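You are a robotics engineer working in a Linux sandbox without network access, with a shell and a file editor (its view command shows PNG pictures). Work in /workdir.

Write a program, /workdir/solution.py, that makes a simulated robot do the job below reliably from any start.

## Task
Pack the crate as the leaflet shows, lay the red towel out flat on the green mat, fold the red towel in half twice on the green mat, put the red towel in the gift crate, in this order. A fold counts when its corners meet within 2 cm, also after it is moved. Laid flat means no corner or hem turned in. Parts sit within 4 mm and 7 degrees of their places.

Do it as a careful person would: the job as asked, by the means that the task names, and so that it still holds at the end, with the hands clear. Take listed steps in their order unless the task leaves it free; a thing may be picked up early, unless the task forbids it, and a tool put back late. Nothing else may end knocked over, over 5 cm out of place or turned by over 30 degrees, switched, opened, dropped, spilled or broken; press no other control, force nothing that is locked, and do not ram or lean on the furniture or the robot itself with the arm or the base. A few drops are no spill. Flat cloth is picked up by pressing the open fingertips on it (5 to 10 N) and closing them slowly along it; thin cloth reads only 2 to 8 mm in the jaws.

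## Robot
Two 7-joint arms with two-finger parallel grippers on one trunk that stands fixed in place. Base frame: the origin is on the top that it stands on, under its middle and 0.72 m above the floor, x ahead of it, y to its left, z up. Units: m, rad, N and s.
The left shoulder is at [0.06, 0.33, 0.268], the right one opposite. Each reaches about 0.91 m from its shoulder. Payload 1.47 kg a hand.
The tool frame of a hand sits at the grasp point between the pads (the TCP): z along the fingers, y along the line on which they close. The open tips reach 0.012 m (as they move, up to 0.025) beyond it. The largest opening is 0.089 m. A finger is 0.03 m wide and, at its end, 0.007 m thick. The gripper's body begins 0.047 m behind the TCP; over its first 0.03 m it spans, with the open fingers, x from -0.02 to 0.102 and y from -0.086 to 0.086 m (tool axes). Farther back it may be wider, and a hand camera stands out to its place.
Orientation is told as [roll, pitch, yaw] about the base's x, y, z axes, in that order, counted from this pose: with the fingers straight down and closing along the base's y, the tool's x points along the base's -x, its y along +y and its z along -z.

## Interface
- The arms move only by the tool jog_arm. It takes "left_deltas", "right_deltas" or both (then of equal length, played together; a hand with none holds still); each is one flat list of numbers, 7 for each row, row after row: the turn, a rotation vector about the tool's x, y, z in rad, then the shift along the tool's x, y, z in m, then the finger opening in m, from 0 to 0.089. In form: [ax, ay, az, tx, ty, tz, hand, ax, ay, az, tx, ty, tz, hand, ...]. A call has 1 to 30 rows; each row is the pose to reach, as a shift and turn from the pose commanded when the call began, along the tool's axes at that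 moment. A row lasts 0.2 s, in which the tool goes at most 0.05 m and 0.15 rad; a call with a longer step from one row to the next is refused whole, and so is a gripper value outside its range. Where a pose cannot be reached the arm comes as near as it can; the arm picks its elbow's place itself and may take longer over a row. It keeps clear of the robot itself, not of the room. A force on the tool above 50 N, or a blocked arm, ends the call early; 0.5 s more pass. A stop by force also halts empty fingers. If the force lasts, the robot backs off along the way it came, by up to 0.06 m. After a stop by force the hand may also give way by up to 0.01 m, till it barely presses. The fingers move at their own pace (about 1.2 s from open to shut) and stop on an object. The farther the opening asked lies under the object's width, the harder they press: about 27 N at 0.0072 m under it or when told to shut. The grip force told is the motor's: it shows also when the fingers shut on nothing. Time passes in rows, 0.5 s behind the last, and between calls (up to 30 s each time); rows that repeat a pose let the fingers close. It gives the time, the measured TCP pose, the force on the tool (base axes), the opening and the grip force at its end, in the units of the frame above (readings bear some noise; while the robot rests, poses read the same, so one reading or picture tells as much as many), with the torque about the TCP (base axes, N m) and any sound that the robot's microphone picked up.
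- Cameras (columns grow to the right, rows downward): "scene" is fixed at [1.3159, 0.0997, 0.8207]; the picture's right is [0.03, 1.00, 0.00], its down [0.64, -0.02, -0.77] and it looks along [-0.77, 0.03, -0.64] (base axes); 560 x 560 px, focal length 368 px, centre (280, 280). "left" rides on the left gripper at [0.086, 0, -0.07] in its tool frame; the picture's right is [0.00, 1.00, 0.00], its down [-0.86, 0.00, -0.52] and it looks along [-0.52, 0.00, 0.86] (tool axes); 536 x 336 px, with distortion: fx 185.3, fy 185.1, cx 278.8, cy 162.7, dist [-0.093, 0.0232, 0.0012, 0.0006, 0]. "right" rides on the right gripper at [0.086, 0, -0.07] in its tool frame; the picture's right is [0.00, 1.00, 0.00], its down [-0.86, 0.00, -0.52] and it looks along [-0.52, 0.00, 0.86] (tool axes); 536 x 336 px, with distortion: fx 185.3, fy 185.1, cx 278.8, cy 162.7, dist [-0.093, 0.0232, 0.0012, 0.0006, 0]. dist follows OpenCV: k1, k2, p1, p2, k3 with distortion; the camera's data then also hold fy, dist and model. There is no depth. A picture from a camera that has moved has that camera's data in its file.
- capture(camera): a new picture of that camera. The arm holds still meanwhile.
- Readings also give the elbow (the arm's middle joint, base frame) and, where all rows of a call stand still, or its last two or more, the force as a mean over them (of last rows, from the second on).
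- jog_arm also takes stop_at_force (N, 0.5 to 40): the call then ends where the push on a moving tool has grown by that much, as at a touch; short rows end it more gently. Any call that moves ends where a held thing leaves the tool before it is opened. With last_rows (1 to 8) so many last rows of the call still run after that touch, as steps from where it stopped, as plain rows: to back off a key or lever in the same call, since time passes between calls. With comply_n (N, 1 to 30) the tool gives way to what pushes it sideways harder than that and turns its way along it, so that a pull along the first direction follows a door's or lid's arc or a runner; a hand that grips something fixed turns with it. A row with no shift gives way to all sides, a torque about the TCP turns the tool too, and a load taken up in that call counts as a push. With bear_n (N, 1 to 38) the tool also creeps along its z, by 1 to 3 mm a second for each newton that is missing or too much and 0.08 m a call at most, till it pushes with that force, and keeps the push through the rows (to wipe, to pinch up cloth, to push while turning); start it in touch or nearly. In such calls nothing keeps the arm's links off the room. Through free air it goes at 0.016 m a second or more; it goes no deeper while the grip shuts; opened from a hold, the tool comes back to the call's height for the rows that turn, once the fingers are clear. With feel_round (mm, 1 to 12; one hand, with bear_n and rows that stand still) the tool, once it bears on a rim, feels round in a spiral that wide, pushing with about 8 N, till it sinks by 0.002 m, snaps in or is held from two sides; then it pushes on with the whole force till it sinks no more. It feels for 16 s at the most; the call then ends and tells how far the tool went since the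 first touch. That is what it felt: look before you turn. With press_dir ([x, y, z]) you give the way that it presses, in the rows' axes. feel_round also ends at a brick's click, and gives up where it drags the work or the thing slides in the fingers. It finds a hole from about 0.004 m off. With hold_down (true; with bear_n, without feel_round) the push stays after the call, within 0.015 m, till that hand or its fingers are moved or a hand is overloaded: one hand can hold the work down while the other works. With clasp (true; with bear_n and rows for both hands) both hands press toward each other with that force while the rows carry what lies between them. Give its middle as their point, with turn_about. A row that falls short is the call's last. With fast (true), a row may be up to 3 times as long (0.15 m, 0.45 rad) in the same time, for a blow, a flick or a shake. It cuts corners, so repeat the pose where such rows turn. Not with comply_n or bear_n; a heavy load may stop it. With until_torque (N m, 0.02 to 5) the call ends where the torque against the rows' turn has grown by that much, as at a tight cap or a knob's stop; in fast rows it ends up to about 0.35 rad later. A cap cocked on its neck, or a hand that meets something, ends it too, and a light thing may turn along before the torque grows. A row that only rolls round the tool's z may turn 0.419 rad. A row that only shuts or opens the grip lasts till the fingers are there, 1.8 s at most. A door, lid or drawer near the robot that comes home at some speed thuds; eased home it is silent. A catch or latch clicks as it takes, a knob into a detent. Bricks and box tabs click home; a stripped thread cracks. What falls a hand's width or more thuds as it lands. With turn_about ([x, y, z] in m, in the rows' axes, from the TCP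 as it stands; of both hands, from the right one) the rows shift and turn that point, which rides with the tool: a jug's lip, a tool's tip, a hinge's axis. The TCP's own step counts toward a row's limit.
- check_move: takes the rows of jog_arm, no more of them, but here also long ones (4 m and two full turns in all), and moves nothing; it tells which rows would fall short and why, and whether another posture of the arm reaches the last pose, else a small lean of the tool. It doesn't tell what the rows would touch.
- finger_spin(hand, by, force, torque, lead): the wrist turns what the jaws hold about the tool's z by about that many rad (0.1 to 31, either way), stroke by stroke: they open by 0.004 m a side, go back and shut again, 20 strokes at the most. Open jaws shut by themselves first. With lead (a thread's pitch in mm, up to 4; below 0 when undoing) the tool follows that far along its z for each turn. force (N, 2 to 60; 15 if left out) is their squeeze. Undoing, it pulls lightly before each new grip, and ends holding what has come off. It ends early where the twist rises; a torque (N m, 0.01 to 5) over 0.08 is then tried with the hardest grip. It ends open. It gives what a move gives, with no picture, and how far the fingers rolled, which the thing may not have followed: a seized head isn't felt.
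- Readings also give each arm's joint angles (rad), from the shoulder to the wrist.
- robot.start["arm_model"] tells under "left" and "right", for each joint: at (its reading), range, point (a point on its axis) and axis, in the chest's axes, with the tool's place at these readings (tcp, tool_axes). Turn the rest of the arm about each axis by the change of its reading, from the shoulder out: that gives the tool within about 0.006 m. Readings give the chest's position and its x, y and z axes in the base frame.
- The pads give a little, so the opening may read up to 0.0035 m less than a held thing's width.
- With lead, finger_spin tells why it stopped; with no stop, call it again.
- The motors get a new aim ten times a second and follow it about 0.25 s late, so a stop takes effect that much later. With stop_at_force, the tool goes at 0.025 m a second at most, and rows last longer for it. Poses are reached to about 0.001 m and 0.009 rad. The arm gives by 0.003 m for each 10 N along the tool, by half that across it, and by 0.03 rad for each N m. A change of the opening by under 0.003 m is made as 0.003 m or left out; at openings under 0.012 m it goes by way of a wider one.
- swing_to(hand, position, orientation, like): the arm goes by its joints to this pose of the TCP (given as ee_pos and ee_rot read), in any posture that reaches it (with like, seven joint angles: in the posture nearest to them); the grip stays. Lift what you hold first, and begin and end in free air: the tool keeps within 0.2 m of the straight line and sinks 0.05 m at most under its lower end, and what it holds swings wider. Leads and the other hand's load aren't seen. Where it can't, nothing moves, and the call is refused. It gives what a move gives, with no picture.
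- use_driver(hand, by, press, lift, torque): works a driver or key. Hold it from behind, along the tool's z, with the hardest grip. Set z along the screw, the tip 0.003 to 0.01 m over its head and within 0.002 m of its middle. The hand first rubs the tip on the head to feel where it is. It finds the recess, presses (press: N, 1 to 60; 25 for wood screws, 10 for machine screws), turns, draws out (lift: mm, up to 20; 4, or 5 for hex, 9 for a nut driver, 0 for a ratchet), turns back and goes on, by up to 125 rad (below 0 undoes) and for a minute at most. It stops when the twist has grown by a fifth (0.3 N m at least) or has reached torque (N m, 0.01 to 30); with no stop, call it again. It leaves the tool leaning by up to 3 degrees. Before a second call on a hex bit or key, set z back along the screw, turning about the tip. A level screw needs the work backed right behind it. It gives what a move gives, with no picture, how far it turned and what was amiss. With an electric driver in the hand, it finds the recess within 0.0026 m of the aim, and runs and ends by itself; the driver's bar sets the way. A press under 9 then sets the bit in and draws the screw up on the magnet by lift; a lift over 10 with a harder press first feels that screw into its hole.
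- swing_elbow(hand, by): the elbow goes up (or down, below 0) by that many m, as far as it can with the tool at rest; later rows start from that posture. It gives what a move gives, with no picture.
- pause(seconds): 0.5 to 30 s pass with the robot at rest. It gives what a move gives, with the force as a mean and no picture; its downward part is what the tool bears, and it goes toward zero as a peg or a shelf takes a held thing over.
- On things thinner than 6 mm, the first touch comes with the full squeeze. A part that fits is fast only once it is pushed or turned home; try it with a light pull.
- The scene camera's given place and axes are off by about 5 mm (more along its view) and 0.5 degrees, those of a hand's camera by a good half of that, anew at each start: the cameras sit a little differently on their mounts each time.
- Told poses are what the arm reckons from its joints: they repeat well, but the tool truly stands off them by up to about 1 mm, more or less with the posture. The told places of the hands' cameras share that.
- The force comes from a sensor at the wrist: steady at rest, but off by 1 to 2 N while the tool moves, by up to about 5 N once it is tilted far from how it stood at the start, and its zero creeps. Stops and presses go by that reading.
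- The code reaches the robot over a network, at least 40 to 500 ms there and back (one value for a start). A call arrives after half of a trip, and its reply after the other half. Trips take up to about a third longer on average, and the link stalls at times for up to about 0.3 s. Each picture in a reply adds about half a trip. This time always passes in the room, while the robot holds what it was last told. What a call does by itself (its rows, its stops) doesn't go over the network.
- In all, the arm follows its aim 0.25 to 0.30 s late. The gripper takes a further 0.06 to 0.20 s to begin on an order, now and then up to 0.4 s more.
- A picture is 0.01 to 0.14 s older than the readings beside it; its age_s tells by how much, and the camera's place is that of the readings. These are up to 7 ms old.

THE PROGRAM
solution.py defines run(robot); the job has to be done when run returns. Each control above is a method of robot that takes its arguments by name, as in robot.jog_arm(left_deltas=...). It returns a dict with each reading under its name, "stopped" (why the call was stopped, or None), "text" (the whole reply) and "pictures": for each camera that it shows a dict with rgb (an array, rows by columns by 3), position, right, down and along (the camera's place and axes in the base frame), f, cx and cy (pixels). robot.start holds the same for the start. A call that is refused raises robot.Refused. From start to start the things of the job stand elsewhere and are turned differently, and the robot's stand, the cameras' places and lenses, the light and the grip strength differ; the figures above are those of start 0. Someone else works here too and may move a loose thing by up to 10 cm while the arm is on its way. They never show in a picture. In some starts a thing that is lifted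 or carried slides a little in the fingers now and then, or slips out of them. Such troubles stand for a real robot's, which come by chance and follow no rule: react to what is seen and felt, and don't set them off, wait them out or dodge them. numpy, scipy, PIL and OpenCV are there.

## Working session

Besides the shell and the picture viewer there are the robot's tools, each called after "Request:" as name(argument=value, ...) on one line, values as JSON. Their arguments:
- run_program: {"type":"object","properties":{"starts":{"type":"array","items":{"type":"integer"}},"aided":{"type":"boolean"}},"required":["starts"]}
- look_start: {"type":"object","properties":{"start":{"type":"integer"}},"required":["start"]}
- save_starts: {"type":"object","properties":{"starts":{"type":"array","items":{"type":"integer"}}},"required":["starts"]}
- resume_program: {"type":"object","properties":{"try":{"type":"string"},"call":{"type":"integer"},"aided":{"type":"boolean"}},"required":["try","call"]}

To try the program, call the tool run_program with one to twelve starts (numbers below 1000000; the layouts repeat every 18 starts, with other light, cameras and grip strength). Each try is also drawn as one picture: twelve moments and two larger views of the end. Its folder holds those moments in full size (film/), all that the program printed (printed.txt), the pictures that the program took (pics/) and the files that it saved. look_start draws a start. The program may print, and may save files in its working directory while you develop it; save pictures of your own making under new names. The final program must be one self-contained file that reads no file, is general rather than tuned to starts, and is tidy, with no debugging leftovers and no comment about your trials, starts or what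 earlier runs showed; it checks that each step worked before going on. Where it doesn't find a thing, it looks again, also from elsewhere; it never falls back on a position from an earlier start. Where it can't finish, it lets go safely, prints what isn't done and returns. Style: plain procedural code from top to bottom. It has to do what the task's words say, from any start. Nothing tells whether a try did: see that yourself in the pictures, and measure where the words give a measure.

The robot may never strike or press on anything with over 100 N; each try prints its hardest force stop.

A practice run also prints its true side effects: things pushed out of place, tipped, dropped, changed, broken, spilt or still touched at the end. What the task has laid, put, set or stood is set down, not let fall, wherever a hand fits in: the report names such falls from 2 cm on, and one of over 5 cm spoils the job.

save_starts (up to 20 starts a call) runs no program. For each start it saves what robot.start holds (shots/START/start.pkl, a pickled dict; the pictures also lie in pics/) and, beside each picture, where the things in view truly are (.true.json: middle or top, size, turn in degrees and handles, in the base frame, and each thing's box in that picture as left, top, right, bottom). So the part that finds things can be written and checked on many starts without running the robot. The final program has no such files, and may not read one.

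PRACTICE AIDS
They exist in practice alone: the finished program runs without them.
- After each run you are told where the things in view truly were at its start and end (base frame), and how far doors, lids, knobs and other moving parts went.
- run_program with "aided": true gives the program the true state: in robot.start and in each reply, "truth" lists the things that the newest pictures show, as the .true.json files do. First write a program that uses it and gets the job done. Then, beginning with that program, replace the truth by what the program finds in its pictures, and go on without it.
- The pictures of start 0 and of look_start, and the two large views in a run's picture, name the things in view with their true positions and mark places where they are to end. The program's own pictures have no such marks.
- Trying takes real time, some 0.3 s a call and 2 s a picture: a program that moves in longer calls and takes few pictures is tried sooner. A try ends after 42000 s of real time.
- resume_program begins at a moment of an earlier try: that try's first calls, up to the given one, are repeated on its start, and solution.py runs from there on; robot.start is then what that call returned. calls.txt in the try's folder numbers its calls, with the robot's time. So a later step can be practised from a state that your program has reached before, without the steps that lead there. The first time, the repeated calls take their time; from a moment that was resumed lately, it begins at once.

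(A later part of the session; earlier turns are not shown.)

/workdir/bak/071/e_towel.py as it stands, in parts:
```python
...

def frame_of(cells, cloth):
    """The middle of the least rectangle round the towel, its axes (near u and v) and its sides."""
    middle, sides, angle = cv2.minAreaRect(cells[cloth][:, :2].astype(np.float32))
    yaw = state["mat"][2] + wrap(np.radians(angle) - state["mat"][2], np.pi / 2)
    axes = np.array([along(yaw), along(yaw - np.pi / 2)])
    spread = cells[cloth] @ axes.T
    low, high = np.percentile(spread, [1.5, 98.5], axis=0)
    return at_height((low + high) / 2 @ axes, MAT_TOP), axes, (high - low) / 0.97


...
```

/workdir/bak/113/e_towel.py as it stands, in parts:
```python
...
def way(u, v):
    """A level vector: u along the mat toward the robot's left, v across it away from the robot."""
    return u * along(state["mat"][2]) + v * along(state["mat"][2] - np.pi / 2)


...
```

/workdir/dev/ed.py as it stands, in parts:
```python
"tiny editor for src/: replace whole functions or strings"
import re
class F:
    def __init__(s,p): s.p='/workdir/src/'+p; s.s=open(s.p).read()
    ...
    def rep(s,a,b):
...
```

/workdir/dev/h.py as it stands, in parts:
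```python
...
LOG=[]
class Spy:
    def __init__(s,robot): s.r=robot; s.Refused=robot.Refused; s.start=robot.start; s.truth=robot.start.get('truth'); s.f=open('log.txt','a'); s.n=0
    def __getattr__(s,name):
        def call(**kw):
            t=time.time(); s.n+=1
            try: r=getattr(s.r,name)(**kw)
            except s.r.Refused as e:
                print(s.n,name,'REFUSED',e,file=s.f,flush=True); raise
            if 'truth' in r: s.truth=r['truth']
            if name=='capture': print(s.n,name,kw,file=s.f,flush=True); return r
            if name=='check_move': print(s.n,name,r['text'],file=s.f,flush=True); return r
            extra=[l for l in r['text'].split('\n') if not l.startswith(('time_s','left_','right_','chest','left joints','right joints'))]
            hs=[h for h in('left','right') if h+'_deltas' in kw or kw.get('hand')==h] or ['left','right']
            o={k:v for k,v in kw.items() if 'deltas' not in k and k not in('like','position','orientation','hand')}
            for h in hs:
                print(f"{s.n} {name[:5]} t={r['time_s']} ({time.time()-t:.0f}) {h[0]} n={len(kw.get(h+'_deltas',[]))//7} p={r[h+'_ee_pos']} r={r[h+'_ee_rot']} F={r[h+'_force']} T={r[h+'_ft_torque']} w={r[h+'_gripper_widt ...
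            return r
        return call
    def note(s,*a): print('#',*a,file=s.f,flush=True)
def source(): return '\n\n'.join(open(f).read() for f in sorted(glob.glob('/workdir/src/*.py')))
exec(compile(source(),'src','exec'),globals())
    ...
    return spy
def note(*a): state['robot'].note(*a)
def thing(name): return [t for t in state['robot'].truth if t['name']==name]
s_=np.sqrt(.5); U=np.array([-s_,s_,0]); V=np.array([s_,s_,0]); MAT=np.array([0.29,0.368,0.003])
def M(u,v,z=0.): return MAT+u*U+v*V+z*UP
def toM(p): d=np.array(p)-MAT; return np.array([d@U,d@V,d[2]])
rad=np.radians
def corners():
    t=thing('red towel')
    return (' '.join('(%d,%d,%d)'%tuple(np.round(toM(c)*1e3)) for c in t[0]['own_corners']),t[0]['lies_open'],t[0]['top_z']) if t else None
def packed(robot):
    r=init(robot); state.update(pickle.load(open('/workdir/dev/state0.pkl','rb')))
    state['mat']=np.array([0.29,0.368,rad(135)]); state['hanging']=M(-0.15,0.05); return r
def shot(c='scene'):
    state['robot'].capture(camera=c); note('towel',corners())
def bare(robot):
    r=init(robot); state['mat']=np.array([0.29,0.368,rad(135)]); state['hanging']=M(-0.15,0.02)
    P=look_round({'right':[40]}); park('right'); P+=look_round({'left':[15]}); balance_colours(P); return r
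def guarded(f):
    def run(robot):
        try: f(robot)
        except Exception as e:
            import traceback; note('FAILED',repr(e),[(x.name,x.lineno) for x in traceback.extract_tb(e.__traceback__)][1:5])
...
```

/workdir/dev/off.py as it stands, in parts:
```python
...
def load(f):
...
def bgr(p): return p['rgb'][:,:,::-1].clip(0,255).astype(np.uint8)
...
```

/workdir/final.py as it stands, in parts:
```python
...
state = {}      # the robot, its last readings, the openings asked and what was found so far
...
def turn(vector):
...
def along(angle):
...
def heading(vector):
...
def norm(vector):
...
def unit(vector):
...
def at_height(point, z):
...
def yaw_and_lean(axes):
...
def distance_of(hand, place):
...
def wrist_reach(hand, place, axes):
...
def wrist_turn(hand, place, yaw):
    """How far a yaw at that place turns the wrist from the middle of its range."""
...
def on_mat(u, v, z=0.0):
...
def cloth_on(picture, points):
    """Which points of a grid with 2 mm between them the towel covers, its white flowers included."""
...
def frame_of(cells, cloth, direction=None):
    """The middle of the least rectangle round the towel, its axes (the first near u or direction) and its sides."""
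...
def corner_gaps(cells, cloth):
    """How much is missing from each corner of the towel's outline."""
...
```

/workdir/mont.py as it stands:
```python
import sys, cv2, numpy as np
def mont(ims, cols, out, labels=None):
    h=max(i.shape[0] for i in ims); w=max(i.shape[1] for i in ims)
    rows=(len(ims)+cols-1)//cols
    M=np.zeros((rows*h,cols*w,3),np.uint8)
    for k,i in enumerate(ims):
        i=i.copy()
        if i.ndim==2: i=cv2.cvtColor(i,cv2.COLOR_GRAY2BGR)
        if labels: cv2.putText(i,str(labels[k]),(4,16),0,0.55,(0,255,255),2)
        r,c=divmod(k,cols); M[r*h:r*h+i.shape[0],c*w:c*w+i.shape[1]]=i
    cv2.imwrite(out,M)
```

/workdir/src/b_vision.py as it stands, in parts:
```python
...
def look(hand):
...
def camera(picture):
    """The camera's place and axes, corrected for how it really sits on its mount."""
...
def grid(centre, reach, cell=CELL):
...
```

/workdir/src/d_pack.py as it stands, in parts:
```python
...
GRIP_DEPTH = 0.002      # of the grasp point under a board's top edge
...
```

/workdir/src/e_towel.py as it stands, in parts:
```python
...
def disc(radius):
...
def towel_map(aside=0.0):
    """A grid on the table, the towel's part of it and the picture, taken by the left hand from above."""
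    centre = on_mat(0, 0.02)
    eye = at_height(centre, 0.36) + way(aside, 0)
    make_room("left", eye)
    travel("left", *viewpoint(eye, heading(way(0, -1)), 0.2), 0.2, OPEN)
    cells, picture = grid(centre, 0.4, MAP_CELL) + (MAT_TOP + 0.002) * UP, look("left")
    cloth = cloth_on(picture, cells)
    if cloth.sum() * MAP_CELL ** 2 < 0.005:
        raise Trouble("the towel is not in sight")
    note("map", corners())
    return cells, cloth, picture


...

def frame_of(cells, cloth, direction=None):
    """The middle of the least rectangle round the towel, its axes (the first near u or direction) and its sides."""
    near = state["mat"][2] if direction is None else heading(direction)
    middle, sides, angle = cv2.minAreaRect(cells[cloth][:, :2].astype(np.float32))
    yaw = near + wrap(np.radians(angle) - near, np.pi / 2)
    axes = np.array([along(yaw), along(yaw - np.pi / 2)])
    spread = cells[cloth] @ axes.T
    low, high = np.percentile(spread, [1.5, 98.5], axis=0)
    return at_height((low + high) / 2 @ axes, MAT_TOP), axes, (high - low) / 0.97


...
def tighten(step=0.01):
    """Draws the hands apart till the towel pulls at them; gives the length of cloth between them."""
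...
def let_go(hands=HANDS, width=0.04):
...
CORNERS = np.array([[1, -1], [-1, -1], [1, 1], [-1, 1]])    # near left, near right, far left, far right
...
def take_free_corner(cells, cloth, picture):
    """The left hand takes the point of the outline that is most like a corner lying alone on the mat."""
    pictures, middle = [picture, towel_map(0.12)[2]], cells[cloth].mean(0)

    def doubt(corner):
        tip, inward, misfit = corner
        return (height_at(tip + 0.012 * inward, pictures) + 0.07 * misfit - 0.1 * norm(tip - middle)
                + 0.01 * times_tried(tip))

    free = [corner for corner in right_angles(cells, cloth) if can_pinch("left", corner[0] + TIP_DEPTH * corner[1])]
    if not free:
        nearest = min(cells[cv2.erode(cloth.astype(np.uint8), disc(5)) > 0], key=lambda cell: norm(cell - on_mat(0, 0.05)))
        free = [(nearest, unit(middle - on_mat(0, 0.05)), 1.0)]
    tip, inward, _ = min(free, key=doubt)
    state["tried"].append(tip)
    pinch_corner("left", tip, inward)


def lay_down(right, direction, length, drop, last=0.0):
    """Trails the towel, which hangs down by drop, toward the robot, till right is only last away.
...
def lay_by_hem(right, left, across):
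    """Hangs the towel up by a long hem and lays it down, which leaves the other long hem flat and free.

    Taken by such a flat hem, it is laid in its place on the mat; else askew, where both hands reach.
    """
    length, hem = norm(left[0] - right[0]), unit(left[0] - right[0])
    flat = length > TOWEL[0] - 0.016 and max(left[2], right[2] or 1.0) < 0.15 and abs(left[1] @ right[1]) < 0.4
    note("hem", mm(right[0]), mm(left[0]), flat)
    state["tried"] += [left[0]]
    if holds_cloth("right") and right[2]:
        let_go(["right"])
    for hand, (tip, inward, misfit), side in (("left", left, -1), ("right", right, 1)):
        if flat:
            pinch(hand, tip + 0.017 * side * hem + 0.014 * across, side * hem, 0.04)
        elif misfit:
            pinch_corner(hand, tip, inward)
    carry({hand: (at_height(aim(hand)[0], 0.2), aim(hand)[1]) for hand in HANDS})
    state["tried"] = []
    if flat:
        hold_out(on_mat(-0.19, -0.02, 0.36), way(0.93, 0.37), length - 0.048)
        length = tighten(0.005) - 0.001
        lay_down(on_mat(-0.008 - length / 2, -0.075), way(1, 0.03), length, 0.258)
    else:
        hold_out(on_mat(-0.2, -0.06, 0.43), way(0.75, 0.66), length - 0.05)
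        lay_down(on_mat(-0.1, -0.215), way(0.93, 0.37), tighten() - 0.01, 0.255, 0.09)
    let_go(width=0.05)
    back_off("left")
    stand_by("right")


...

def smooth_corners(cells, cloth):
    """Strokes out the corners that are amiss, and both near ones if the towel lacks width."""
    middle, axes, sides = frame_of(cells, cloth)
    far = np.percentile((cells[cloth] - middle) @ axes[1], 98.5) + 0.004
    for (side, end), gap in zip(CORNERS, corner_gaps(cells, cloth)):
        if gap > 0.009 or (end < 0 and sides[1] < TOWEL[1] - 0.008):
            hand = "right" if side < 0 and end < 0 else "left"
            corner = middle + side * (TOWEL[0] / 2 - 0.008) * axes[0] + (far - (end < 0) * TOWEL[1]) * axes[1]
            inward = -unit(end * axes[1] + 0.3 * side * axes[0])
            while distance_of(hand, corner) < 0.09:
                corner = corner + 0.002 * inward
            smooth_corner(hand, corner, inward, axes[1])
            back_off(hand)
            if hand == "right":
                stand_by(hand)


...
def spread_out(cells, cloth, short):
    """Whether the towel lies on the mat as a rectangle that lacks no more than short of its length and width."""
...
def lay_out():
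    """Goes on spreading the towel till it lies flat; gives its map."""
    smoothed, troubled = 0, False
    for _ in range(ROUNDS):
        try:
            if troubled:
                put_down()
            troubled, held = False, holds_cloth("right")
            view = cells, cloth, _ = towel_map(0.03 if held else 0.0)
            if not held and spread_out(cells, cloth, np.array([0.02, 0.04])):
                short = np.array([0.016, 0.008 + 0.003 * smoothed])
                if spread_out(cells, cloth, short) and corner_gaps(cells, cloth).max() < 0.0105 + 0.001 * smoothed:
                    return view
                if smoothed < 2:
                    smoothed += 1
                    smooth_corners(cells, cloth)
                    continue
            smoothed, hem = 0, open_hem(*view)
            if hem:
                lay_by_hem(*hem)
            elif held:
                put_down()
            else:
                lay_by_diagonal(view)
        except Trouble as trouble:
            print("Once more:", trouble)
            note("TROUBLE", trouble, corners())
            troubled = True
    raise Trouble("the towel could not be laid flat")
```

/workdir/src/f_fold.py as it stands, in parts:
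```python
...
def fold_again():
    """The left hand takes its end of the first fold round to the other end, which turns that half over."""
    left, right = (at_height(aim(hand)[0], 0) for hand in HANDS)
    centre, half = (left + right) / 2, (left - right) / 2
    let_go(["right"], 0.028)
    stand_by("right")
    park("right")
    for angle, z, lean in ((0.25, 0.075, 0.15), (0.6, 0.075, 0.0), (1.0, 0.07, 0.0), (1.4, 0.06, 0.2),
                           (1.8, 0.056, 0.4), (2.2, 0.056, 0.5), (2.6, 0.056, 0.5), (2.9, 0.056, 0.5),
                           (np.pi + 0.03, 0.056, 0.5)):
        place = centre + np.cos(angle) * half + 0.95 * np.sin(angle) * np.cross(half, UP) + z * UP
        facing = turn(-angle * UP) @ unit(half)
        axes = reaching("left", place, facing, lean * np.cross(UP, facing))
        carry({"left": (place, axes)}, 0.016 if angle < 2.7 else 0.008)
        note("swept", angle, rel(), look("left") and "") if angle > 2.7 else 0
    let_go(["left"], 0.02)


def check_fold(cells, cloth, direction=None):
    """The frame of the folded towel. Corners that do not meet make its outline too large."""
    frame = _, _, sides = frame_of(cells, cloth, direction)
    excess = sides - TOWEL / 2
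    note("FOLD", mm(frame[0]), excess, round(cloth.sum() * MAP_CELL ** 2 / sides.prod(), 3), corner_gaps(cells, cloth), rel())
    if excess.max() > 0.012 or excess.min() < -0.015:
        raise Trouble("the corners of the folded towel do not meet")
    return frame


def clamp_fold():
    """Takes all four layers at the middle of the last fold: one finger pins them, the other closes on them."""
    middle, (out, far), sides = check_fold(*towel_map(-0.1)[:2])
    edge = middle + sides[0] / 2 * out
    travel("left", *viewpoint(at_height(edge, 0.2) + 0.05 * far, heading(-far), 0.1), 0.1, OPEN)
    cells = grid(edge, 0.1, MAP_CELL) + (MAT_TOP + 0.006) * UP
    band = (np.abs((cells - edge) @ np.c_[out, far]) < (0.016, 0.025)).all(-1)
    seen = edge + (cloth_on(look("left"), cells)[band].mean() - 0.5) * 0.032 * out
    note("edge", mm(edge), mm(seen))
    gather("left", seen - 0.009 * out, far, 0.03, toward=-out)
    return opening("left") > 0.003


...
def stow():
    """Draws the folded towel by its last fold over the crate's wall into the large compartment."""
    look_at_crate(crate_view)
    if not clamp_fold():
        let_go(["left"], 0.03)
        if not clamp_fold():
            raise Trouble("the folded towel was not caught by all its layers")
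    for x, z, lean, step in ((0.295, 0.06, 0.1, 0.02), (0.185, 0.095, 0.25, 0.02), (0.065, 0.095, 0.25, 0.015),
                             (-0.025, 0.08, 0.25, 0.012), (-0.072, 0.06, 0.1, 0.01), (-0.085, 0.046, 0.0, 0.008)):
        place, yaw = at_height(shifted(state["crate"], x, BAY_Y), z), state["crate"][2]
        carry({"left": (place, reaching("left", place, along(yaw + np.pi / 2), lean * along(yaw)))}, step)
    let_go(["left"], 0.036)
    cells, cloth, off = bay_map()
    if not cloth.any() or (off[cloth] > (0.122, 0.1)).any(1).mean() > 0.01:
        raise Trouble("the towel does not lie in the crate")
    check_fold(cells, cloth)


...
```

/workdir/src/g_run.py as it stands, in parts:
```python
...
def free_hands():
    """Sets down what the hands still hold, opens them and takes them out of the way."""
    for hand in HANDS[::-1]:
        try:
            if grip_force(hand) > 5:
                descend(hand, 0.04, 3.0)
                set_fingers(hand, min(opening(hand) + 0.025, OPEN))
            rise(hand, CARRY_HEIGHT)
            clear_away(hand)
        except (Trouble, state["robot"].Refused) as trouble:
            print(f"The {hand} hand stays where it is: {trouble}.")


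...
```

```bash
cd /workdir; cat > dev/t3.py <<'E'
from off import *
state.update(pickle.load(open('/workdir/dev/cal/201.pkl','rb')))
fs=sorted(glob.glob('/workdir/runs/130_start201/pics/*left.png'),key=lambda f:int(os.path.basename(f).split('_')[0])); print([os.path.basename(f) for f in fs])
ims=[]
for f in fs[-10:-7]:
    p=load(f); cells=grid(on_mat(0,0.02),0.4,MAP_CELL)+(MAT_TOP+0.002)*UP; cl=cloth_on(p,cells); print(mm(camera(p)[0]),frame_of(cells,cl)[2],corner_gaps(cells,cl))
    print([mm(cells[cl][np.argsort(cells[cl]@way(*s))[-4:]].mean(0)) for s in CORNERS]); ims.append(bgr(p))
cv2.imwrite('/workdir/viz/a.png',np.hstack(ims))
E
cd dev; python t3.py; grep -c bunch ../runs/11[05]_start*/log.txt ../runs/10[0-9]_start*/log.txt | grep -v ':0'
```

```text
['315_left.png', '344_left.png', '348_left.png', '350_left.png', '393_left.png', '395_left.png', '400_left.png', '403_left.png', '405_left.png', '426_left.png', '427_left.png']
(166,19,353) [0.396 0.275] [0.005  0.004  0.0031 0.0072]
['(198,-97,2)', '(-200,-109,2)', '(183,172,2)', '(-204,158,2)']
(-172,18,351) [0.3947 0.2745] [0.0027 0.0071 0.004  0.0055]
['(198,-102,2)', '(-196,-109,2)', '(181,169,2)', '(-204,158,2)']
(-2,18,353) [0.3953 0.2747] [0.0012 0.0031 0.0046 0.006 ]
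['(198,-103,2)', '(-199,-110,2)', '(180,168,2)', '(-204,158,2)']
```

View /workdir/viz/a.png

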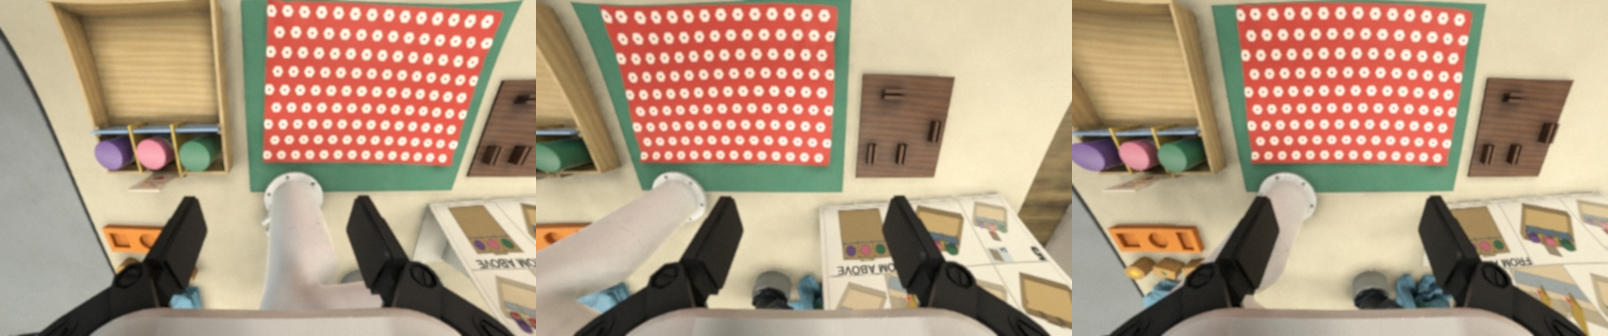

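```bash
cd /workdir && python - <<'E'
import sys; sys.path.insert(0,'dev')
from ed import F
with F('e_towel.py') as f:
    f.rep('centre = on_mat(0, 0.02)\n    eye','centre = on_mat(0, 0.035)\n    eye')
    f.rep('def smooth_corners(cells, cloth):','def smooth_corners(cells, cloth, gaps):')
    f.rep('zip(CORNERS, corner_gaps(cells, cloth))','zip(CORNERS, gaps)')
    f.rep('''                if spread_out(cells, cloth, short) and corner_gaps(cells, cloth).max() < 0.0105 + 0.001 * smoothed:''','''                gaps = np.where(CORNERS[:, 0] > 0, *(corner_gaps(*towel_map(aside)[:2]) for aside in (0.16, -0.16)))
                note("gaps", gaps)
                if spread_out(cells, cloth, short) and gaps.max() < 0.0105 + 0.001 * smoothed:''')
    f.rep('smooth_corners(cells, cloth)\n','smooth_corners(cells, cloth, gaps)\n')
    f.rep('''        nearest = min(cells[cv2.erode(cloth.astype(np.uint8), disc(5)) > 0], key=lambda cell: norm(cell - on_mat(0, 0.05)))
''','''        inner = cells[cv2.erode(cloth.astype(np.uint8), disc(5)) > 0]
        nearest = min(inner, key=lambda cell: norm(cell - on_mat(0, 0.05)))
''')
    f.rep('''        lay_down(on_mat(-0.1, -0.215), way(0.93, 0.37), tighten() - 0.01, 0.255, 0.09)
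''','''        base_in_way = distance_of("left", state["mat"]) < 0.4
        end, slant = ((-0.1, -0.215), 0.4) if base_in_way else ((-0.175, -0.195), 0.1)
        lay_down(on_mat(*end), unit(way(1, slant)), tighten() - 0.01, 0.255, 0.09)
''')
with F('f_fold.py') as f:
    f.rep('def check_fold(cells, cloth, direction=None):','def check_fold(cells, cloth, most=0.01):')
    f.rep('frame_of(cells, cloth, direction)','frame_of(cells, cloth)')
    f.rep('excess.max() > 0.012','(excess > most).any()')
    f.rep('    check_fold(cells, cloth)\n','    check_fold(cells, cloth, (0.013, 0.018))     # from so near, the thick folds look wider\n')
    f.rep('def clamp_fold():','def clamp_fold(depth):'); f.rep('seen - 0.009 * out','seen - depth * out')
    f.rep('''    if not clamp_fold():
        let_go(["left"], 0.03)
        if not clamp_fold():''','''    if not clamp_fold(0.008):
        let_go(["left"], 0.03)
        if not clamp_fold(0.011):''')
    f.rep('''        note("swept", angle, rel(), look("left") and "") if angle > 2.7 else 0\n''','')
with F('e_towel.py') as f:
    f.rep('''def frame_of(cells, cloth, direction=None):
    """The middle of the least rectangle round the towel, its axes (the first near u or direction) and its sides."""
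    near = state["mat"][2] if direction is None else heading(direction)
''','''def frame_of(cells, cloth):
    """The middle of the least rectangle round the towel, its axes (the first along the mat) and its sides."""
    near = state["mat"][2]
''')
with F('g_run.py') as f:
    f.rep('''        except Trouble as trouble:
            note''','''        except (Trouble, state["robot"].Refused) as trouble:
            note''')
E
grep -n "frame_of(" src/*.py | cut -c1-110; awk 'length>120{print FILENAME":"FNR}' src/*.py; for n in $(awk 'length>120{print FNR}' src/d_pack.py); do sed -n "$((n-1)),$((n+1))p" src/d_pack.py; echo; done; cat build.py; grep -n "note(" src/*.py | grep -o -E "\b(part|corners|rel|spread|mm|thing|toM|shot)\(" | sort | uniq -c
```

```text
src/e_towel.py:92:def frame_of(cells, cloth):
src/e_towel.py:518:    middle, axes, sides = frame_of(cells, cloth)
src/e_towel.py:535:    middle, axes, sides = frame_of(cells, cloth)
src/e_towel.py:546:    middle, _, sides = frame_of(cells, cloth)
src/f_fold.py:42:    frame = _, _, sides = frame_of(cells, cloth)
src/g_run.py:15:            fold_once(*frame_of(cells, cloth))
src/d_pack.py:281
src/d_pack.py:458
src/d_pack.py:467
src/d_pack.py:479
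src/f_fold.py:44
        tcp, axes = pose("left")
        off, push, torque = np.array([tcp + foot * axes[:, 2] - at_height(place, 0), push, torque]) @ turn(place[2] * UP)
        off[2] = wrap(yaw_and_lean(axes)[0] - place[2], np.pi) * length / 2

    if across[2]:
        asides = [side * x * along(0) for side in (1, -1) for x in ([0.022, 0.05, 0.085] if "long" in name else [0.022])]
    back = size @ abs(up) / 2 - depth + tip_length(size @ across)

    up = -grip[1][:, 2]
    top = np.array([np.sign(grip[0][0]) * min(abs(grip[0][0]) - 0.047, 0) * abs(up[1]), 0, SIZES[name][2] / 2 - GRIP_DEPTH])
    for slant, yaw in product((0.0, 0.3, 0.6, 0.9), (0.0, np.pi)):

    wrist = place - WRIST * axes[:, 2]
    return (wrist_turn(hand, wrist, yaw_and_lean(axes)[0]) / 2.6) ** 6 + ((wrist_reach(hand, place, axes) - 0.45) / 0.23) ** 6


"python build.py [out]: the single-file program from src/, without the dev notes"
import glob,re,sys,ast
s='\n\n'.join(open(f).read() for f in sorted(glob.glob('/workdir/src/*.py')))
L=s.split('\n'); drop=set()
def dev(n):
    if isinstance(n,ast.Expr):
        v=n.value.body if isinstance(n.value,ast.IfExp) else n.value
        return isinstance(v,ast.Call) and getattr(v.func,'id','') in ('note','shot')
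    return isinstance(n,ast.If) and not n.orelse and all(map(dev,n.body))
for n in ast.walk(ast.parse(s)):
    if isinstance(n,ast.stmt) and dev(n): drop|=set(range(n.lineno-1,n.end_lineno))
s='\n'.join(l for i,l in enumerate(L) if i not in drop); ast.parse(s)
open(sys.argv[1] if len(sys.argv)>1 else '/workdir/final.py','w').write(s); print(s.count('\n'),'lines')
      9 corners(
     12 mm(
      9 part(
      1 rel(
```

```bash
cd /workdir && python - <<'E'
import sys; sys.path.insert(0,'dev')
from ed import F
with F('d_pack.py') as f:
    f.rep('''        off, push, torque = np.array([tcp + foot * axes[:, 2] - at_height(place, 0), push, torque]) @ turn(place[2] * UP)
''','''        off = tcp + foot * axes[:, 2] - at_height(place, 0)
        off, push, torque = np.array([off, push, torque]) @ turn(place[2] * UP)
''')
    f.rep('''        asides = [side * x * along(0) for side in (1, -1) for x in ([0.022, 0.05, 0.085] if "long" in name else [0.022])]
''','''        offsets = [0.022, 0.05, 0.085] if "long" in name else [0.022]
        asides = [side * x * along(0) for side in (1, -1) for x in offsets]
''')
    f.rep('''    top = np.array([np.sign(grip[0][0]) * min(abs(grip[0][0]) - 0.047, 0) * abs(up[1]), 0, SIZES[name][2] / 2 - GRIP_DEPTH])
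''','''    aside = np.sign(grip[0][0]) * min(abs(grip[0][0]) - 0.047, 0) * abs(up[1])
    top = np.array([aside, 0, SIZES[name][2] / 2 - GRIP_DEPTH])
''')
    f.rep('''    return (wrist_turn(hand, wrist, yaw_and_lean(axes)[0]) / 2.6) ** 6 + ((wrist_reach(hand, place, axes) - 0.45) / 0.23) ** 6
''','''    turned, stretched = wrist_turn(hand, wrist, yaw_and_lean(axes)[0]), wrist_reach(hand, place, axes) - 0.45
    return (turned / 2.6) ** 6 + (stretched / 0.23) ** 6
''')
E
sed -n 464,482p src/d_pack.py | grep -n aside
cat > verbose.py <<'E'
"python verbose.py [minutes]: self-contained solution.py that keeps the notes and writes log.txt"
import glob,sys
s='\n\n'.join(open(f).read() for f in sorted(glob.glob('/workdir/src/*.py')))
h=open('/workdir/dev/h.py').read(); spy=h[h.index('class Spy'):h.index('def source')]
spy=spy.replace("t=time.time(); s.n+=1","t=time.time(); s.n+=1\n            if t-T0[0]>%d: raise TimeoutError('practice time is up')"%(60*int(sys.argv[1])))
s+='''

import time,pickle,traceback
np.set_printoptions(precision=4,suppress=True,linewidth=170)
T0=[0]
'''+spy+'''
def note(*a):
    state['robot'].note(*a)
    if 'mat' in state and 'crate' in state: pickle.dump({**{k:state[k] for k in ('mount','gains','mat','crate')},'hanging':on_mat(-0.15,0.02)},open('cal.pkl','wb'))
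def thing(name): return [t for t in state['robot'].truth or [] if t['name']==name]
def toM(p):
    d=np.array(p)-on_mat(0,0); return np.array([d@way(1,0),d@way(0,1),d[2]])
def mm(p): return '(%d,%d,%d)'%tuple(np.round(toM(p)*1e3))
def corners():
    t=thing('red towel')
    return (' '.join(map(mm,t[0]['own_corners'])),t[0]['lies_open'],t[0]['top_z']) if t else ''
rel=corners
def part(name): return [(t['centre'],t['yaw'],t['tilt'],t['foot_top_z'][0]) for t in thing(name.replace("first ","").replace("second ",""))]
job=run
def run(robot):
    T0[0]=time.time()
    try: job(Spy(robot))
    except Exception as e:
        print('CRASH',repr(e)); note('FAILED',repr(e),[(x.name,x.lineno) for x in traceback.extract_tb(e.__traceback__)][1:7])
    note('END',round((time.time()-T0[0])/60),'min',time.strftime('%H:%M'))
'''
open('/workdir/solution.py','w').write(s)
E
python verbose.py 100; python dev/lint.py solution.py | grep -v shadows | head -2 | cut -c1-200; python -c "import solution"; mkdir -p bak/131; cp src/*.py bak/131
```

```text
6:    aside = np.sign(grip[0][0]) * min(abs(grip[0][0]) - 0.047, 0) * abs(up[1])
7:    top = np.array([aside, 0, SIZES[name][2] / 2 - GRIP_DEPTH])
undefined set()
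unused {'_'}
```

Request:
run_program(starts=[1008,1009,1010,1011,1012,1013,1014,1015,1016,1017])

```text
start 1008: the program ran to its end; ended at 84 s after 44 calls; force stops 0; side effects: none; picture: runs/131_start1008/film.png
truly, at the start (base frame, m): long divider middle [0.544, 0.056, 0.031], turned -135.0 degrees; short divider middle [0.47, 0.067, 0.031], turned -135.0 degrees; short divider middle [0.428, 0.11, 0.031], turned -135.0 degrees; greeting board middle [0.527, 0.166, 0.049], turned 135.0 degrees; tea tin middle [0.68, 0.007, 0.035], turned -120.0 degrees; candle tin middle [0.754, 0.131, 0.031], turned 161.0 degrees; cocoa tin middle [0.668, 0.228, 0.033], turned 122.0 degrees; red towel middle [0.336, 0.376, 0.029], its own corners [[0.353, 0.35, 0.004], [0.265, 0.429, 0.004], [0.355, 0.317, 0.061], [0.426, 0.279, 0.004]], 21% lying open; green mat top [0.29, 0.368, 0.003], turned 135.0 degrees; gift crate leaflet middle [0.383, -0.144, 0.133], turned 133.0 degrees
truly, at the end (base frame, m): long divider middle [0.039, 0.634, 0.027], turned -44.0 degrees; short divider middle [0.47, 0.067, 0.031], turned -135.0 degrees; short divider middle [0.428, 0.11, 0.031], turned -135.0 degrees; greeting board middle [0.527, 0.166, 0.049], turned 135.0 degrees; tea tin middle [0.68, 0.007, 0.035], turned -120.0 degrees; candle tin middle [0.754, 0.131, 0.031], turned 161.0 degrees; cocoa tin middle [0.668, 0.228, 0.033], turned 122.0 degrees; red towel middle [0.336, 0.376, 0.029], its own corners [[0.353, 0.35, 0.004], [0.265, 0.429, 0.004], [0.355, 0.317, 0.061], [0.426, 0.279, 0.004]], 21% lying open; green mat top [0.29, 0.368, 0.003], turned 135.0 degrees; gift crate top [0.064, 0.686, 0.005], turned 135.0 degrees; gift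 crate middle [0.032, 0.654, 0.021], turned 135.0 degrees; gift crate leaflet middle [0.383, -0.144, 0.133], turned 133.0 degrees
CRASH TypeError('free_hands() takes 0 positional arguments but 1 was given')

start 1009: the simulator could not run this start; take another

start 1010: the program ran to its end; ended at 2319 s after 1155 calls; force stops 0; side effects: gc towel is still touched; picture: runs/131_start1010/film.png
truly, at the start (base frame, m): long divider middle [0.544, 0.056, 0.031], turned -135.0 degrees; short divider middle [0.47, 0.067, 0.031], turned -135.0 degrees; short divider middle [0.428, 0.11, 0.031], turned -135.0 degrees; greeting board middle [0.527, 0.166, 0.049], turned 135.0 degrees; tea tin middle [0.655, 0.223, 0.035], turned 138.0 degrees; candle tin middle [0.712, 0.157, 0.031], turned -137.0 degrees; cocoa tin middle [0.63, -0.013, 0.033], turned -48.0 degrees; red towel middle [0.321, 0.337, 0.024], its own corners [[0.337, 0.36, 0.01], [0.214, 0.341, 0.004], [0.396, 0.326, 0.04], [0.473, 0.302, 0.004]], 24% lying open; green mat top [0.29, 0.368, 0.003], turned 135.0 degrees; gift crate top [0.064, 0.686, 0.005], turned 135.0 degrees; gift crate leaflet middle [0.38, -0.133, 0.133], turned 132.0 degrees
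truly, at the end (base frame, m): long divider middle [-0.008, 0.623, 0.03], turned -44.0 degrees; short divider middle [-0.004, 0.572, 0.03], turned -134.0 degrees; short divider middle [-0.06, 0.627, 0.03], turned -134.0 degrees; greeting board middle [-0.07, 0.56, 0.065], turned -44.0 degrees; tea tin middle [0.022, 0.54, 0.04], turned -62.0 degrees; candle tin middle [-0.037, 0.594, 0.036], turned 14.0 degrees; cocoa tin middle [-0.093, 0.65, 0.038], turned 119.0 degrees; red towel middle [0.224, 0.299, 0.013], its own corners [[0.314, 0.171, 0.008], [0.27, 0.389, 0.031], [0.147, 0.525, 0.023], [0.285, 0.183, 0.026]], 32% lying open; green mat top [0.29, 0.368, 0.003], turned 135.0 degrees; gift crate top [0.059, 0.693, 0.005], turned 136.0 degrees; gift crate middle [0.028, 0.661, 0.021], turned 136.0 degrees; gift crate leaflet middle [0.38, -0.133, 0.133], turned 132.0 degrees; blue t-shirt middle [0.058, -0.149, 0.035], its own corners (two of the hem, then the upper outer ends) [[0.03, -0.185, 0.003], [0.064, -0.161, 0.001], [0.142, -0.167, 0.001], [-0.028, -0.091, 0.001]], the middle of its top edge [0.086, -0.101, 0.007], 21% lying open
With the towel: the folded towel was not caught by all its layers
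Once more: the towel hangs in a bunch
With the towel: the towel could not be laid flat
CRASH TimeoutError('practice time is up')

start 1011: the program ran to its end; ended at 966 s after 404 calls; force stops 0; side effects: none; picture: runs/131_start1011/film.png
truly, at the start (base frame, m): long divider middle [0.544, 0.056, 0.031], turned -135.0 degrees; short divider middle [0.47, 0.067, 0.031], turned -135.0 degrees; short divider middle [0.428, 0.11, 0.031], turned -135.0 degrees; greeting board middle [0.527, 0.166, 0.049], turned 135.0 degrees; tea tin middle [0.704, 0.18, 0.035], turned 71.0 degrees; candle tin middle [0.596, 0.281, 0.031], turned -21.0 degrees; cocoa tin middle [0.632, 0.0, 0.033], turned 160.0 degrees; red towel middle [0.345, 0.393, 0.025], its own corners [[0.369, 0.409, 0.005], [0.255, 0.412, 0.004], [0.386, 0.334, 0.051], [0.486, 0.324, 0.004]], 22% lying open; green mat top [0.29, 0.368, 0.003], turned 135.0 degrees; gift crate top [0.064, 0.686, 0.005], turned 135.0 degrees; gift crate leaflet middle [0.363, -0.118, 0.133], turned 138.0 degrees
truly, at the end (base frame, m): long divider middle [-0.003, 0.618, 0.03], turned -45.0 degrees; short divider middle [0.0, 0.567, 0.03], turned -135.0 degrees; short divider middle [-0.055, 0.622, 0.03], turned -135.0 degrees; greeting board middle [-0.065, 0.556, 0.065], turned -45.0 degrees; tea tin middle [0.025, 0.532, 0.04], turned -142.0 degrees; candle tin middle [-0.032, 0.588, 0.036], turned 119.0 degrees; cocoa tin middle [-0.087, 0.645, 0.038], turned -36.0 degrees; red towel middle [0.058, 0.687, 0.009], its own corners [[0.166, 0.65, 0.014], [0.173, 0.665, 0.008], [0.171, 0.665, 0.006], [0.157, 0.667, 0.018]], 26% lying open; green mat top [0.29, 0.368, 0.003], turned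 135.0 degrees; gift crate top [0.065, 0.686, 0.005], turned 135.0 degrees; gift crate middle [0.033, 0.654, 0.021], turned 135.0 degrees; gift crate leaflet middle [0.363, -0.118, 0.133], turned 138.0 degrees

start 1012: the program ran to its end; ended at 311 s after 138 calls; force stops 0; side effects: none; picture: runs/131_start1012/film.png
truly, at the start (base frame, m): long divider middle [0.544, 0.056, 0.031], turned -135.0 degrees; short divider middle [0.47, 0.067, 0.031], turned -135.0 degrees; short divider middle [0.428, 0.11, 0.031], turned -135.0 degrees; greeting board middle [0.527, 0.166, 0.049], turned 135.0 degrees; tea tin middle [0.633, 0.214, 0.035], turned 68.0 degrees; candle tin middle [0.66, 0.045, 0.031], turned -8.0 degrees; cocoa tin middle [0.594, 0.297, 0.033], turned 142.0 degrees; red towel middle [0.341, 0.31, 0.024], its own corners [[0.371, 0.285, 0.006], [0.25, 0.334, 0.004], [0.396, 0.256, 0.041], [0.481, 0.24, 0.004]], 23% lying open; green mat top [0.29, 0.368, 0.003], turned 135.0 degrees; gift crate leaflet middle [0.378, -0.112, 0.133], turned 135.0 degrees
truly, at the end (base frame, m): long divider middle [-0.004, 0.618, 0.03], turned -45.0 degrees; short divider middle [-0.001, 0.567, 0.03], turned -135.0 degrees; short divider middle [-0.056, 0.622, 0.03], turned -135.0 degrees; greeting board middle [0.527, 0.166, 0.049], turned 135.0 degrees; tea tin middle [0.023, 0.533, 0.04], turned -116.0 degrees; candle tin middle [-0.033, 0.59, 0.036], turned 151.0 degrees; cocoa tin middle [0.621, 0.224, 0.033], turned 143.0 degrees; red towel middle [0.341, 0.31, 0.024], its own corners [[0.371, 0.285, 0.006], [0.25, 0.334, 0.004], [0.396, 0.256, 0.041], [0.481, 0.24, 0.004]], 23% lying open; gift crate top [0.064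, 0.686, 0.005], turned 135.0 degrees; gift crate leaflet middle [0.378, -0.112, 0.133], turned 135.0 degrees
CRASH TypeError('free_hands() takes 0 positional arguments but 1 was given')

start 1013: the program ran to its end; ended at 232 s after 107 calls; force stops 0; side effects: none; picture: runs/131_start1013/film.png
truly, at the start (base frame, m): long divider middle [0.544, 0.056, 0.031], turned -135.0 degrees; short divider middle [0.47, 0.067, 0.031], turned -135.0 degrees; short divider middle [0.428, 0.11, 0.031], turned -135.0 degrees; greeting board middle [0.527, 0.166, 0.049], turned 135.0 degrees; tea tin middle [0.586, -0.022, 0.035], turned -142.0 degrees; candle tin middle [0.58, 0.261, 0.031], turned -117.0 degrees; cocoa tin middle [0.718, 0.091, 0.033], turned 60.0 degrees; red towel middle [0.299, 0.305, 0.024], its own corners [[0.327, 0.315, 0.004], [0.226, 0.309, 0.004], [0.358, 0.266, 0.037], [0.448, 0.267, 0.004]], 23% lying open; green mat top [0.29, 0.368, 0.003], turned 135.0 degrees; gift crate top [0.064, 0.686, 0.005], turned 135.0 degrees; gift crate leaflet middle [0.391, -0.132, 0.133], turned 136.0 degrees
truly, at the end (base frame, m): long divider middle [-0.005, 0.619, 0.03], turned -45.0 degrees; short divider middle [-0.001, 0.567, 0.03], turned -135.0 degrees; short divider middle [-0.056, 0.622, 0.03], turned -135.0 degrees; greeting board middle [0.527, 0.166, 0.049], turned 135.0 degrees; tea tin middle [0.629, 0.003, 0.026], turned -65.0 degrees; candle tin middle [0.58, 0.261, 0.031], turned -117.0 degrees; cocoa tin middle [0.718, 0.091, 0.033], turned 60.0 degrees; red towel middle [0.299, 0.305, 0.024], its own corners [[0.327, 0.315, 0.004], [0.226, 0.309, 0.004], [0.358, 0.266, 0.037], [0.448, 0.267,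 0.004]], 23% lying open; green mat top [0.29, 0.368, 0.003], turned 135.0 degrees; gift crate top [0.064, 0.686, 0.005], turned 135.0 degrees; gift crate leaflet middle [0.391, -0.132, 0.133], turned 136.0 degrees
CRASH TypeError('free_hands() takes 0 positional arguments but 1 was given')

start 1014: the program ran to its end; ended at 1075 s after 507 calls; force stops 0; side effects: none; picture: runs/131_start1014/film.png
truly, at the start (base frame, m): long divider middle [0.544, 0.056, 0.031], turned -135.0 degrees; short divider middle [0.47, 0.067, 0.031], turned -135.0 degrees; short divider middle [0.428, 0.11, 0.031], turned -135.0 degrees; greeting board middle [0.527, 0.166, 0.049], turned 135.0 degrees; tea tin middle [0.659, 0.205, 0.035], turned 63.0 degrees; candle tin middle [0.732, 0.087, 0.031], turned -92.0 degrees; cocoa tin middle [0.581, 0.294, 0.033], turned 139.0 degrees; red towel middle [0.275, 0.424, 0.024], its own corners [[0.296, 0.447, 0.008], [0.186, 0.438, 0.004], [0.331, 0.379, 0.041], [0.411, 0.383, 0.004]], 23% lying open; green mat top [0.29, 0.368, 0.003], turned 135.0 degrees; gift crate top [0.064, 0.686, 0.005], turned 135.0 degrees; gift crate leaflet middle [0.354, -0.123, 0.133], turned 142.0 degrees
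truly, at the end (base frame, m): long divider middle [-0.004, 0.618, 0.03], turned -45.0 degrees; short divider middle [0.0, 0.567, 0.03], turned -135.0 degrees; short divider middle [-0.055, 0.621, 0.03], turned -135.0 degrees; greeting board middle [-0.064, 0.556, 0.065], turned -45.0 degrees; tea tin middle [0.025, 0.533, 0.04], turned -151.0 degrees; candle tin middle [-0.033, 0.589, 0.036], turned 62.0 degrees; cocoa tin middle [-0.089, 0.645, 0.038], turned -82.0 degrees; red towel middle [0.064, 0.694, 0.01], its own corners [[0.18, 0.682, 0.009], [0.165, 0.692, 0.018], [0.177, 0.676, 0.024], [0.166, 0.673, 0.019]], 26% lying open; green mat top [0.29, 0.368, 0.003], turned 135.0 degrees; gift crate top [0.064, 0.686, 0.005], turned 135.0 degrees; gift crate middle [0.032, 0.654, 0.021], turned 135.0 degrees; gift crate leaflet middle [0.354, -0.123, 0.133], turned 142.0 degrees

start 1015: the program ran to its end; ended at 221 s after 121 calls; force stops 0; side effects: none; picture: runs/131_start1015/film.png
truly, at the start (base frame, m): long divider middle [0.65, -0.345, 0.031], turned 180.0 degrees; short divider middle [0.58, -0.285, 0.031], turned 180.0 degrees; short divider middle [0.58, -0.225, 0.031], turned 180.0 degrees; greeting board middle [0.69, -0.255, 0.049], turned 90.0 degrees; tea tin middle [0.806, -0.333, 0.035], turned 111.0 degrees; candle tin middle [0.635, -0.418, 0.031], turned 14.0 degrees; cocoa tin middle [0.758, -0.226, 0.033], turned 87.0 degrees; red towel middle [0.648, 0.08, 0.027], its own corners [[0.683, 0.072, 0.004], [0.615, 0.154, 0.004], [0.63, 0.007, 0.049], [0.678, -0.069, 0.004]], 21% lying open; green mat top [0.665, 0.055, 0.003], turned 90.0 degrees; gift crate top [0.73, 0.44, 0.005], turned 90.0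 degrees; gift crate leaflet middle [0.432, -0.325, 0.136], turned 89.0 degrees; square stamp middle [0.26, 0.47, 0.016], turned -78.0 degrees
truly, at the end (base frame, m): long divider middle [0.687, 0.439, 0.03], turned -5.0 degrees; short divider middle [0.58, -0.285, 0.031], turned 180.0 degrees; short divider middle [0.58, -0.225, 0.031], turned 180.0 degrees; greeting board middle [0.69, -0.255, 0.049], turned 90.0 degrees; tea tin middle [0.806, -0.333, 0.035], turned 111.0 degrees; candle tin middle [0.635, -0.418, 0.031], turned 14.0 degrees; cocoa tin middle [0.758, -0.226, 0.033], turned 87.0 degrees; red towel middle [0.648, 0.08, 0.027], its own corners [[0.683, 0.072, 0.004], [0.615, 0.154, 0.004], [0.63, 0.007, 0.049], [0.678, -0.069, 0.004]], 21% lying open; green mat top [0.665, 0.055, 0.003], turned 90.0 degrees; gift crate top [0.73, 0.441, 0.005], turned 90.0 degrees; gift crate middle [0.685, 0.441, 0.021], turned 90.0 degrees; gift crate leaflet middle [0.427, -0.329, 0.136], turned 92.0 degrees; square stamp middle [0.26, 0.47, 0.016], turned -78.0 degrees; oblong stamp middle [0.26, 0.55, 0.016], turned -20.0 degrees
CRASH TypeError('free_hands() takes 0 positional arguments but 1 was given')

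start 1016: the program ran to its end; ended at 381 s after 175 calls; force stops 0; side effects: none; picture: runs/131_start1016/film.png
truly, at the start (base frame, m): long divider middle [0.544, 0.056, 0.031], turned -135.0 degrees; short divider middle [0.47, 0.067, 0.031], turned -135.0 degrees; short divider middle [0.428, 0.11, 0.031], turned -135.0 degrees; greeting board middle [0.527, 0.166, 0.049], turned 135.0 degrees; tea tin middle [0.624, 0.257, 0.035], turned -10.0 degrees; candle tin middle [0.757, 0.058, 0.031], turned -79.0 degrees; cocoa tin middle [0.55, -0.033, 0.033], turned 14.0 degrees; red towel middle [0.258, 0.347, 0.027], its own corners [[0.285, 0.37, 0.005], [0.183, 0.369, 0.004], [0.299, 0.282, 0.043], [0.373, 0.28, 0.004]], 21% lying open; green mat top [0.29, 0.368, 0.003], turned 135.0 degrees; gift crate leaflet middle [0.374, -0.138, 0.133], turned 139.0 degrees
truly, at the end (base frame, m): long divider middle [-0.003, 0.618, 0.03], turned -45.0 degrees; short divider middle [0.0, 0.567, 0.03], turned -135.0 degrees; short divider middle [-0.056, 0.621, 0.03], turned -135.0 degrees; greeting board middle [-0.067, 0.555, 0.065], turned -45.0 degrees; tea tin middle [0.024, 0.532, 0.04], turned 132.0 degrees; candle tin middle [-0.032, 0.589, 0.036], turned 76.0 degrees; cocoa tin middle [-0.087, 0.645, 0.038], turned -175.0 degrees; red towel middle [0.258, 0.347, 0.027], its own corners [[0.285, 0.37, 0.005], [0.183, 0.369, 0.004], [0.299, 0.282, 0.043], [0.373, 0.28, 0.004]], 21% lying open; green mat top [0.29, 0.368, 0.003], turned 135.0 degrees; gift crate top [0.064, 0.686, 0.005], turned 135.0 degrees; gift crate middle [0.032, 0.654, 0.021], turned 135.0 degrees; square stamp middle [-0.29, 0.375, 0.016], turned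 -33.0 degrees; oblong stamp middle [-0.346, 0.431, 0.016], turned 25.0 degrees; round stamp middle [-0.403, 0.488, 0.016], turned -45.0 degrees; gift crate leaflet middle [0.374, -0.138, 0.133], turned 139.0 degrees
CRASH TypeError('free_hands() takes 0 positional arguments but 1 was given')

start 1017: the program ran to its end; ended at 209 s after 100 calls; force stops 0; side effects: none; picture: runs/131_start1017/film.png
truly, at the start (base frame, m): long divider middle [0.544, 0.056, 0.031], turned -135.0 degrees; short divider middle [0.47, 0.067, 0.031], turned -135.0 degrees; short divider middle [0.428, 0.11, 0.031], turned -135.0 degrees; greeting board middle [0.527, 0.166, 0.049], turned 135.0 degrees; tea tin middle [0.614, 0.022, 0.035], turned -127.0 degrees; candle tin middle [0.75, 0.1, 0.031], turned 111.0 degrees; cocoa tin middle [0.626, 0.264, 0.033], turned -144.0 degrees; red towel middle [0.357, 0.331, 0.022], its own corners [[0.366, 0.36, 0.01], [0.264, 0.35, 0.004], [0.426, 0.299, 0.045], [0.482, 0.302, 0.004]], 24% lying open; green mat top [0.29, 0.368, 0.003], turned 135.0 degrees; gift crate top [0.064, 0.686, 0.005], turned 135.0 degrees; gift crate leaflet middle [0.344, -0.117, 0.133], turned 139.0 degrees
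truly, at the end (base frame, m): long divider middle [-0.004, 0.618, 0.03], turned -45.0 degrees; short divider middle [-0.001, 0.566, 0.03], turned -135.0 degrees; short divider middle [-0.056, 0.621, 0.03], turned -135.0 degrees; greeting board middle [0.527, 0.166, 0.049], turned 135.0 degrees; tea tin middle [0.659, -0.016, 0.035], turned -126.0 degrees; candle tin middle [0.75, 0.1, 0.031], turned 111.0 degrees; cocoa tin middle [0.626, 0.264, 0.033], turned -144.0 degrees; red towel middle [0.357, 0.331, 0.022], its own corners [[0.366, 0.36, 0.01], [0.264, 0.35, 0.004], [0.426, 0.299, 0.045], [0.482, 0.302, 0.004]], 24% lying open; green mat top [0.29, 0.368, 0.003], turned 135.0 degrees; gift crate top [0.064, 0.686, 0.005], turned 135.0 degrees; gift crate leaflet middle [0.344, -0.117, 0.133], turned 139.0 degrees
CRASH TypeError('free_hands() takes 0 positional arguments but 1 was given')
```

```bash
cd /workdir; for d in runs/131_*; do echo == $d; grep -E "^# (PACKED|FLAT|FOLD|STOWED|TROUBLE|FAILED|END|gaps)" $d/log.txt | cut -c3-90; done
```

```text
== runs/131_start1008
TROUBLE stopped in row 9 (left hand): the held thing left the tool; the commanded pose i
FAILED TypeError('free_hands() takes 0 positional arguments but 1 was given') [('run', 2
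END 1 min 19:57
== runs/131_start1010
PACKED
gaps [0.0075 0.0064 0.0042 0.0053]
FLAT 
FOLD (-119,17,0) [-0.0004 -0.0024] 0.998 [0.0051 0.0079 0.0047 0.0033] 
FOLD (-119,17,0) [-0.0001 -0.0025] 0.998 [0.0057 0.0078 0.0057 0.0033] 
TROUBLE the folded towel was not caught by all its layers 
TROUBLE the towel hangs in a bunch 
gaps [0.005  0.0066 0.0226 0.017 ]
TROUBLE the towel could not be laid flat 
FAILED TimeoutError('practice time is up') [('run', 2090), ('put_towel_away', 2055), ('l
END 100 min 21:36
== runs/131_start1011
PACKED
gaps [0.0074 0.0043 0.0091 0.0021]
FLAT 
FOLD (-122,15,0) [ 0.0002 -0.    ] 0.995 [0.0043 0.0078 0.006  0.0047] 
FOLD (392,60,0) [ 0.0011 -0.0006] 0.977 [0.0042 0.0101 0.0046 0.0071] 
STOWED
END 34 min 20:30
== runs/131_start1012
TROUBLE the fingers missed the cocoa tin
FAILED TypeError('free_hands() takes 0 positional arguments but 1 was given') [('run', 2
END 5 min 20:00
== runs/131_start1013
TROUBLE stopped in row 6 (left hand): the held thing left the tool; the commanded pose i
FAILED TypeError('free_hands() takes 0 positional arguments but 1 was given') [('run', 2
END 3 min 19:59
== runs/131_start1014
PACKED
gaps [0.0057 0.007  0.0123 0.0039]
gaps [0.0041 0.0057 0.0132 0.0049]
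gaps [0.0038 0.0032 0.0035 0.0077]
FLAT 
FOLD (-122,17,0) [ 0.0039 -0.0015] 0.998 [0.0078 0.0021 0.0059 0.004 ] 
FOLD (392,65,0) [0.001  0.0071] 0.958 [0.0055 0.0069 0.004  0.0018] 
STOWED
END 38 min 20:34
== runs/131_start1015
TROUBLE stopped in row 13 (left hand): the held thing left the tool; the commanded pose 
FAILED TypeError('free_hands() takes 0 positional arguments but 1 was given') [('run', 2
END 4 min 19:59
== runs/131_start1016
TROUBLE the greeting board does not stand in its place
FAILED TypeError('free_hands() takes 0 positional arguments but 1 was given') [('run', 2
END 6 min 20:02
== runs/131_start1017
TROUBLE the fingers missed the tea tin
FAILED TypeError('free_hands() takes 0 positional arguments but 1 was given') [('run', 2
END 3 min 19:59
```

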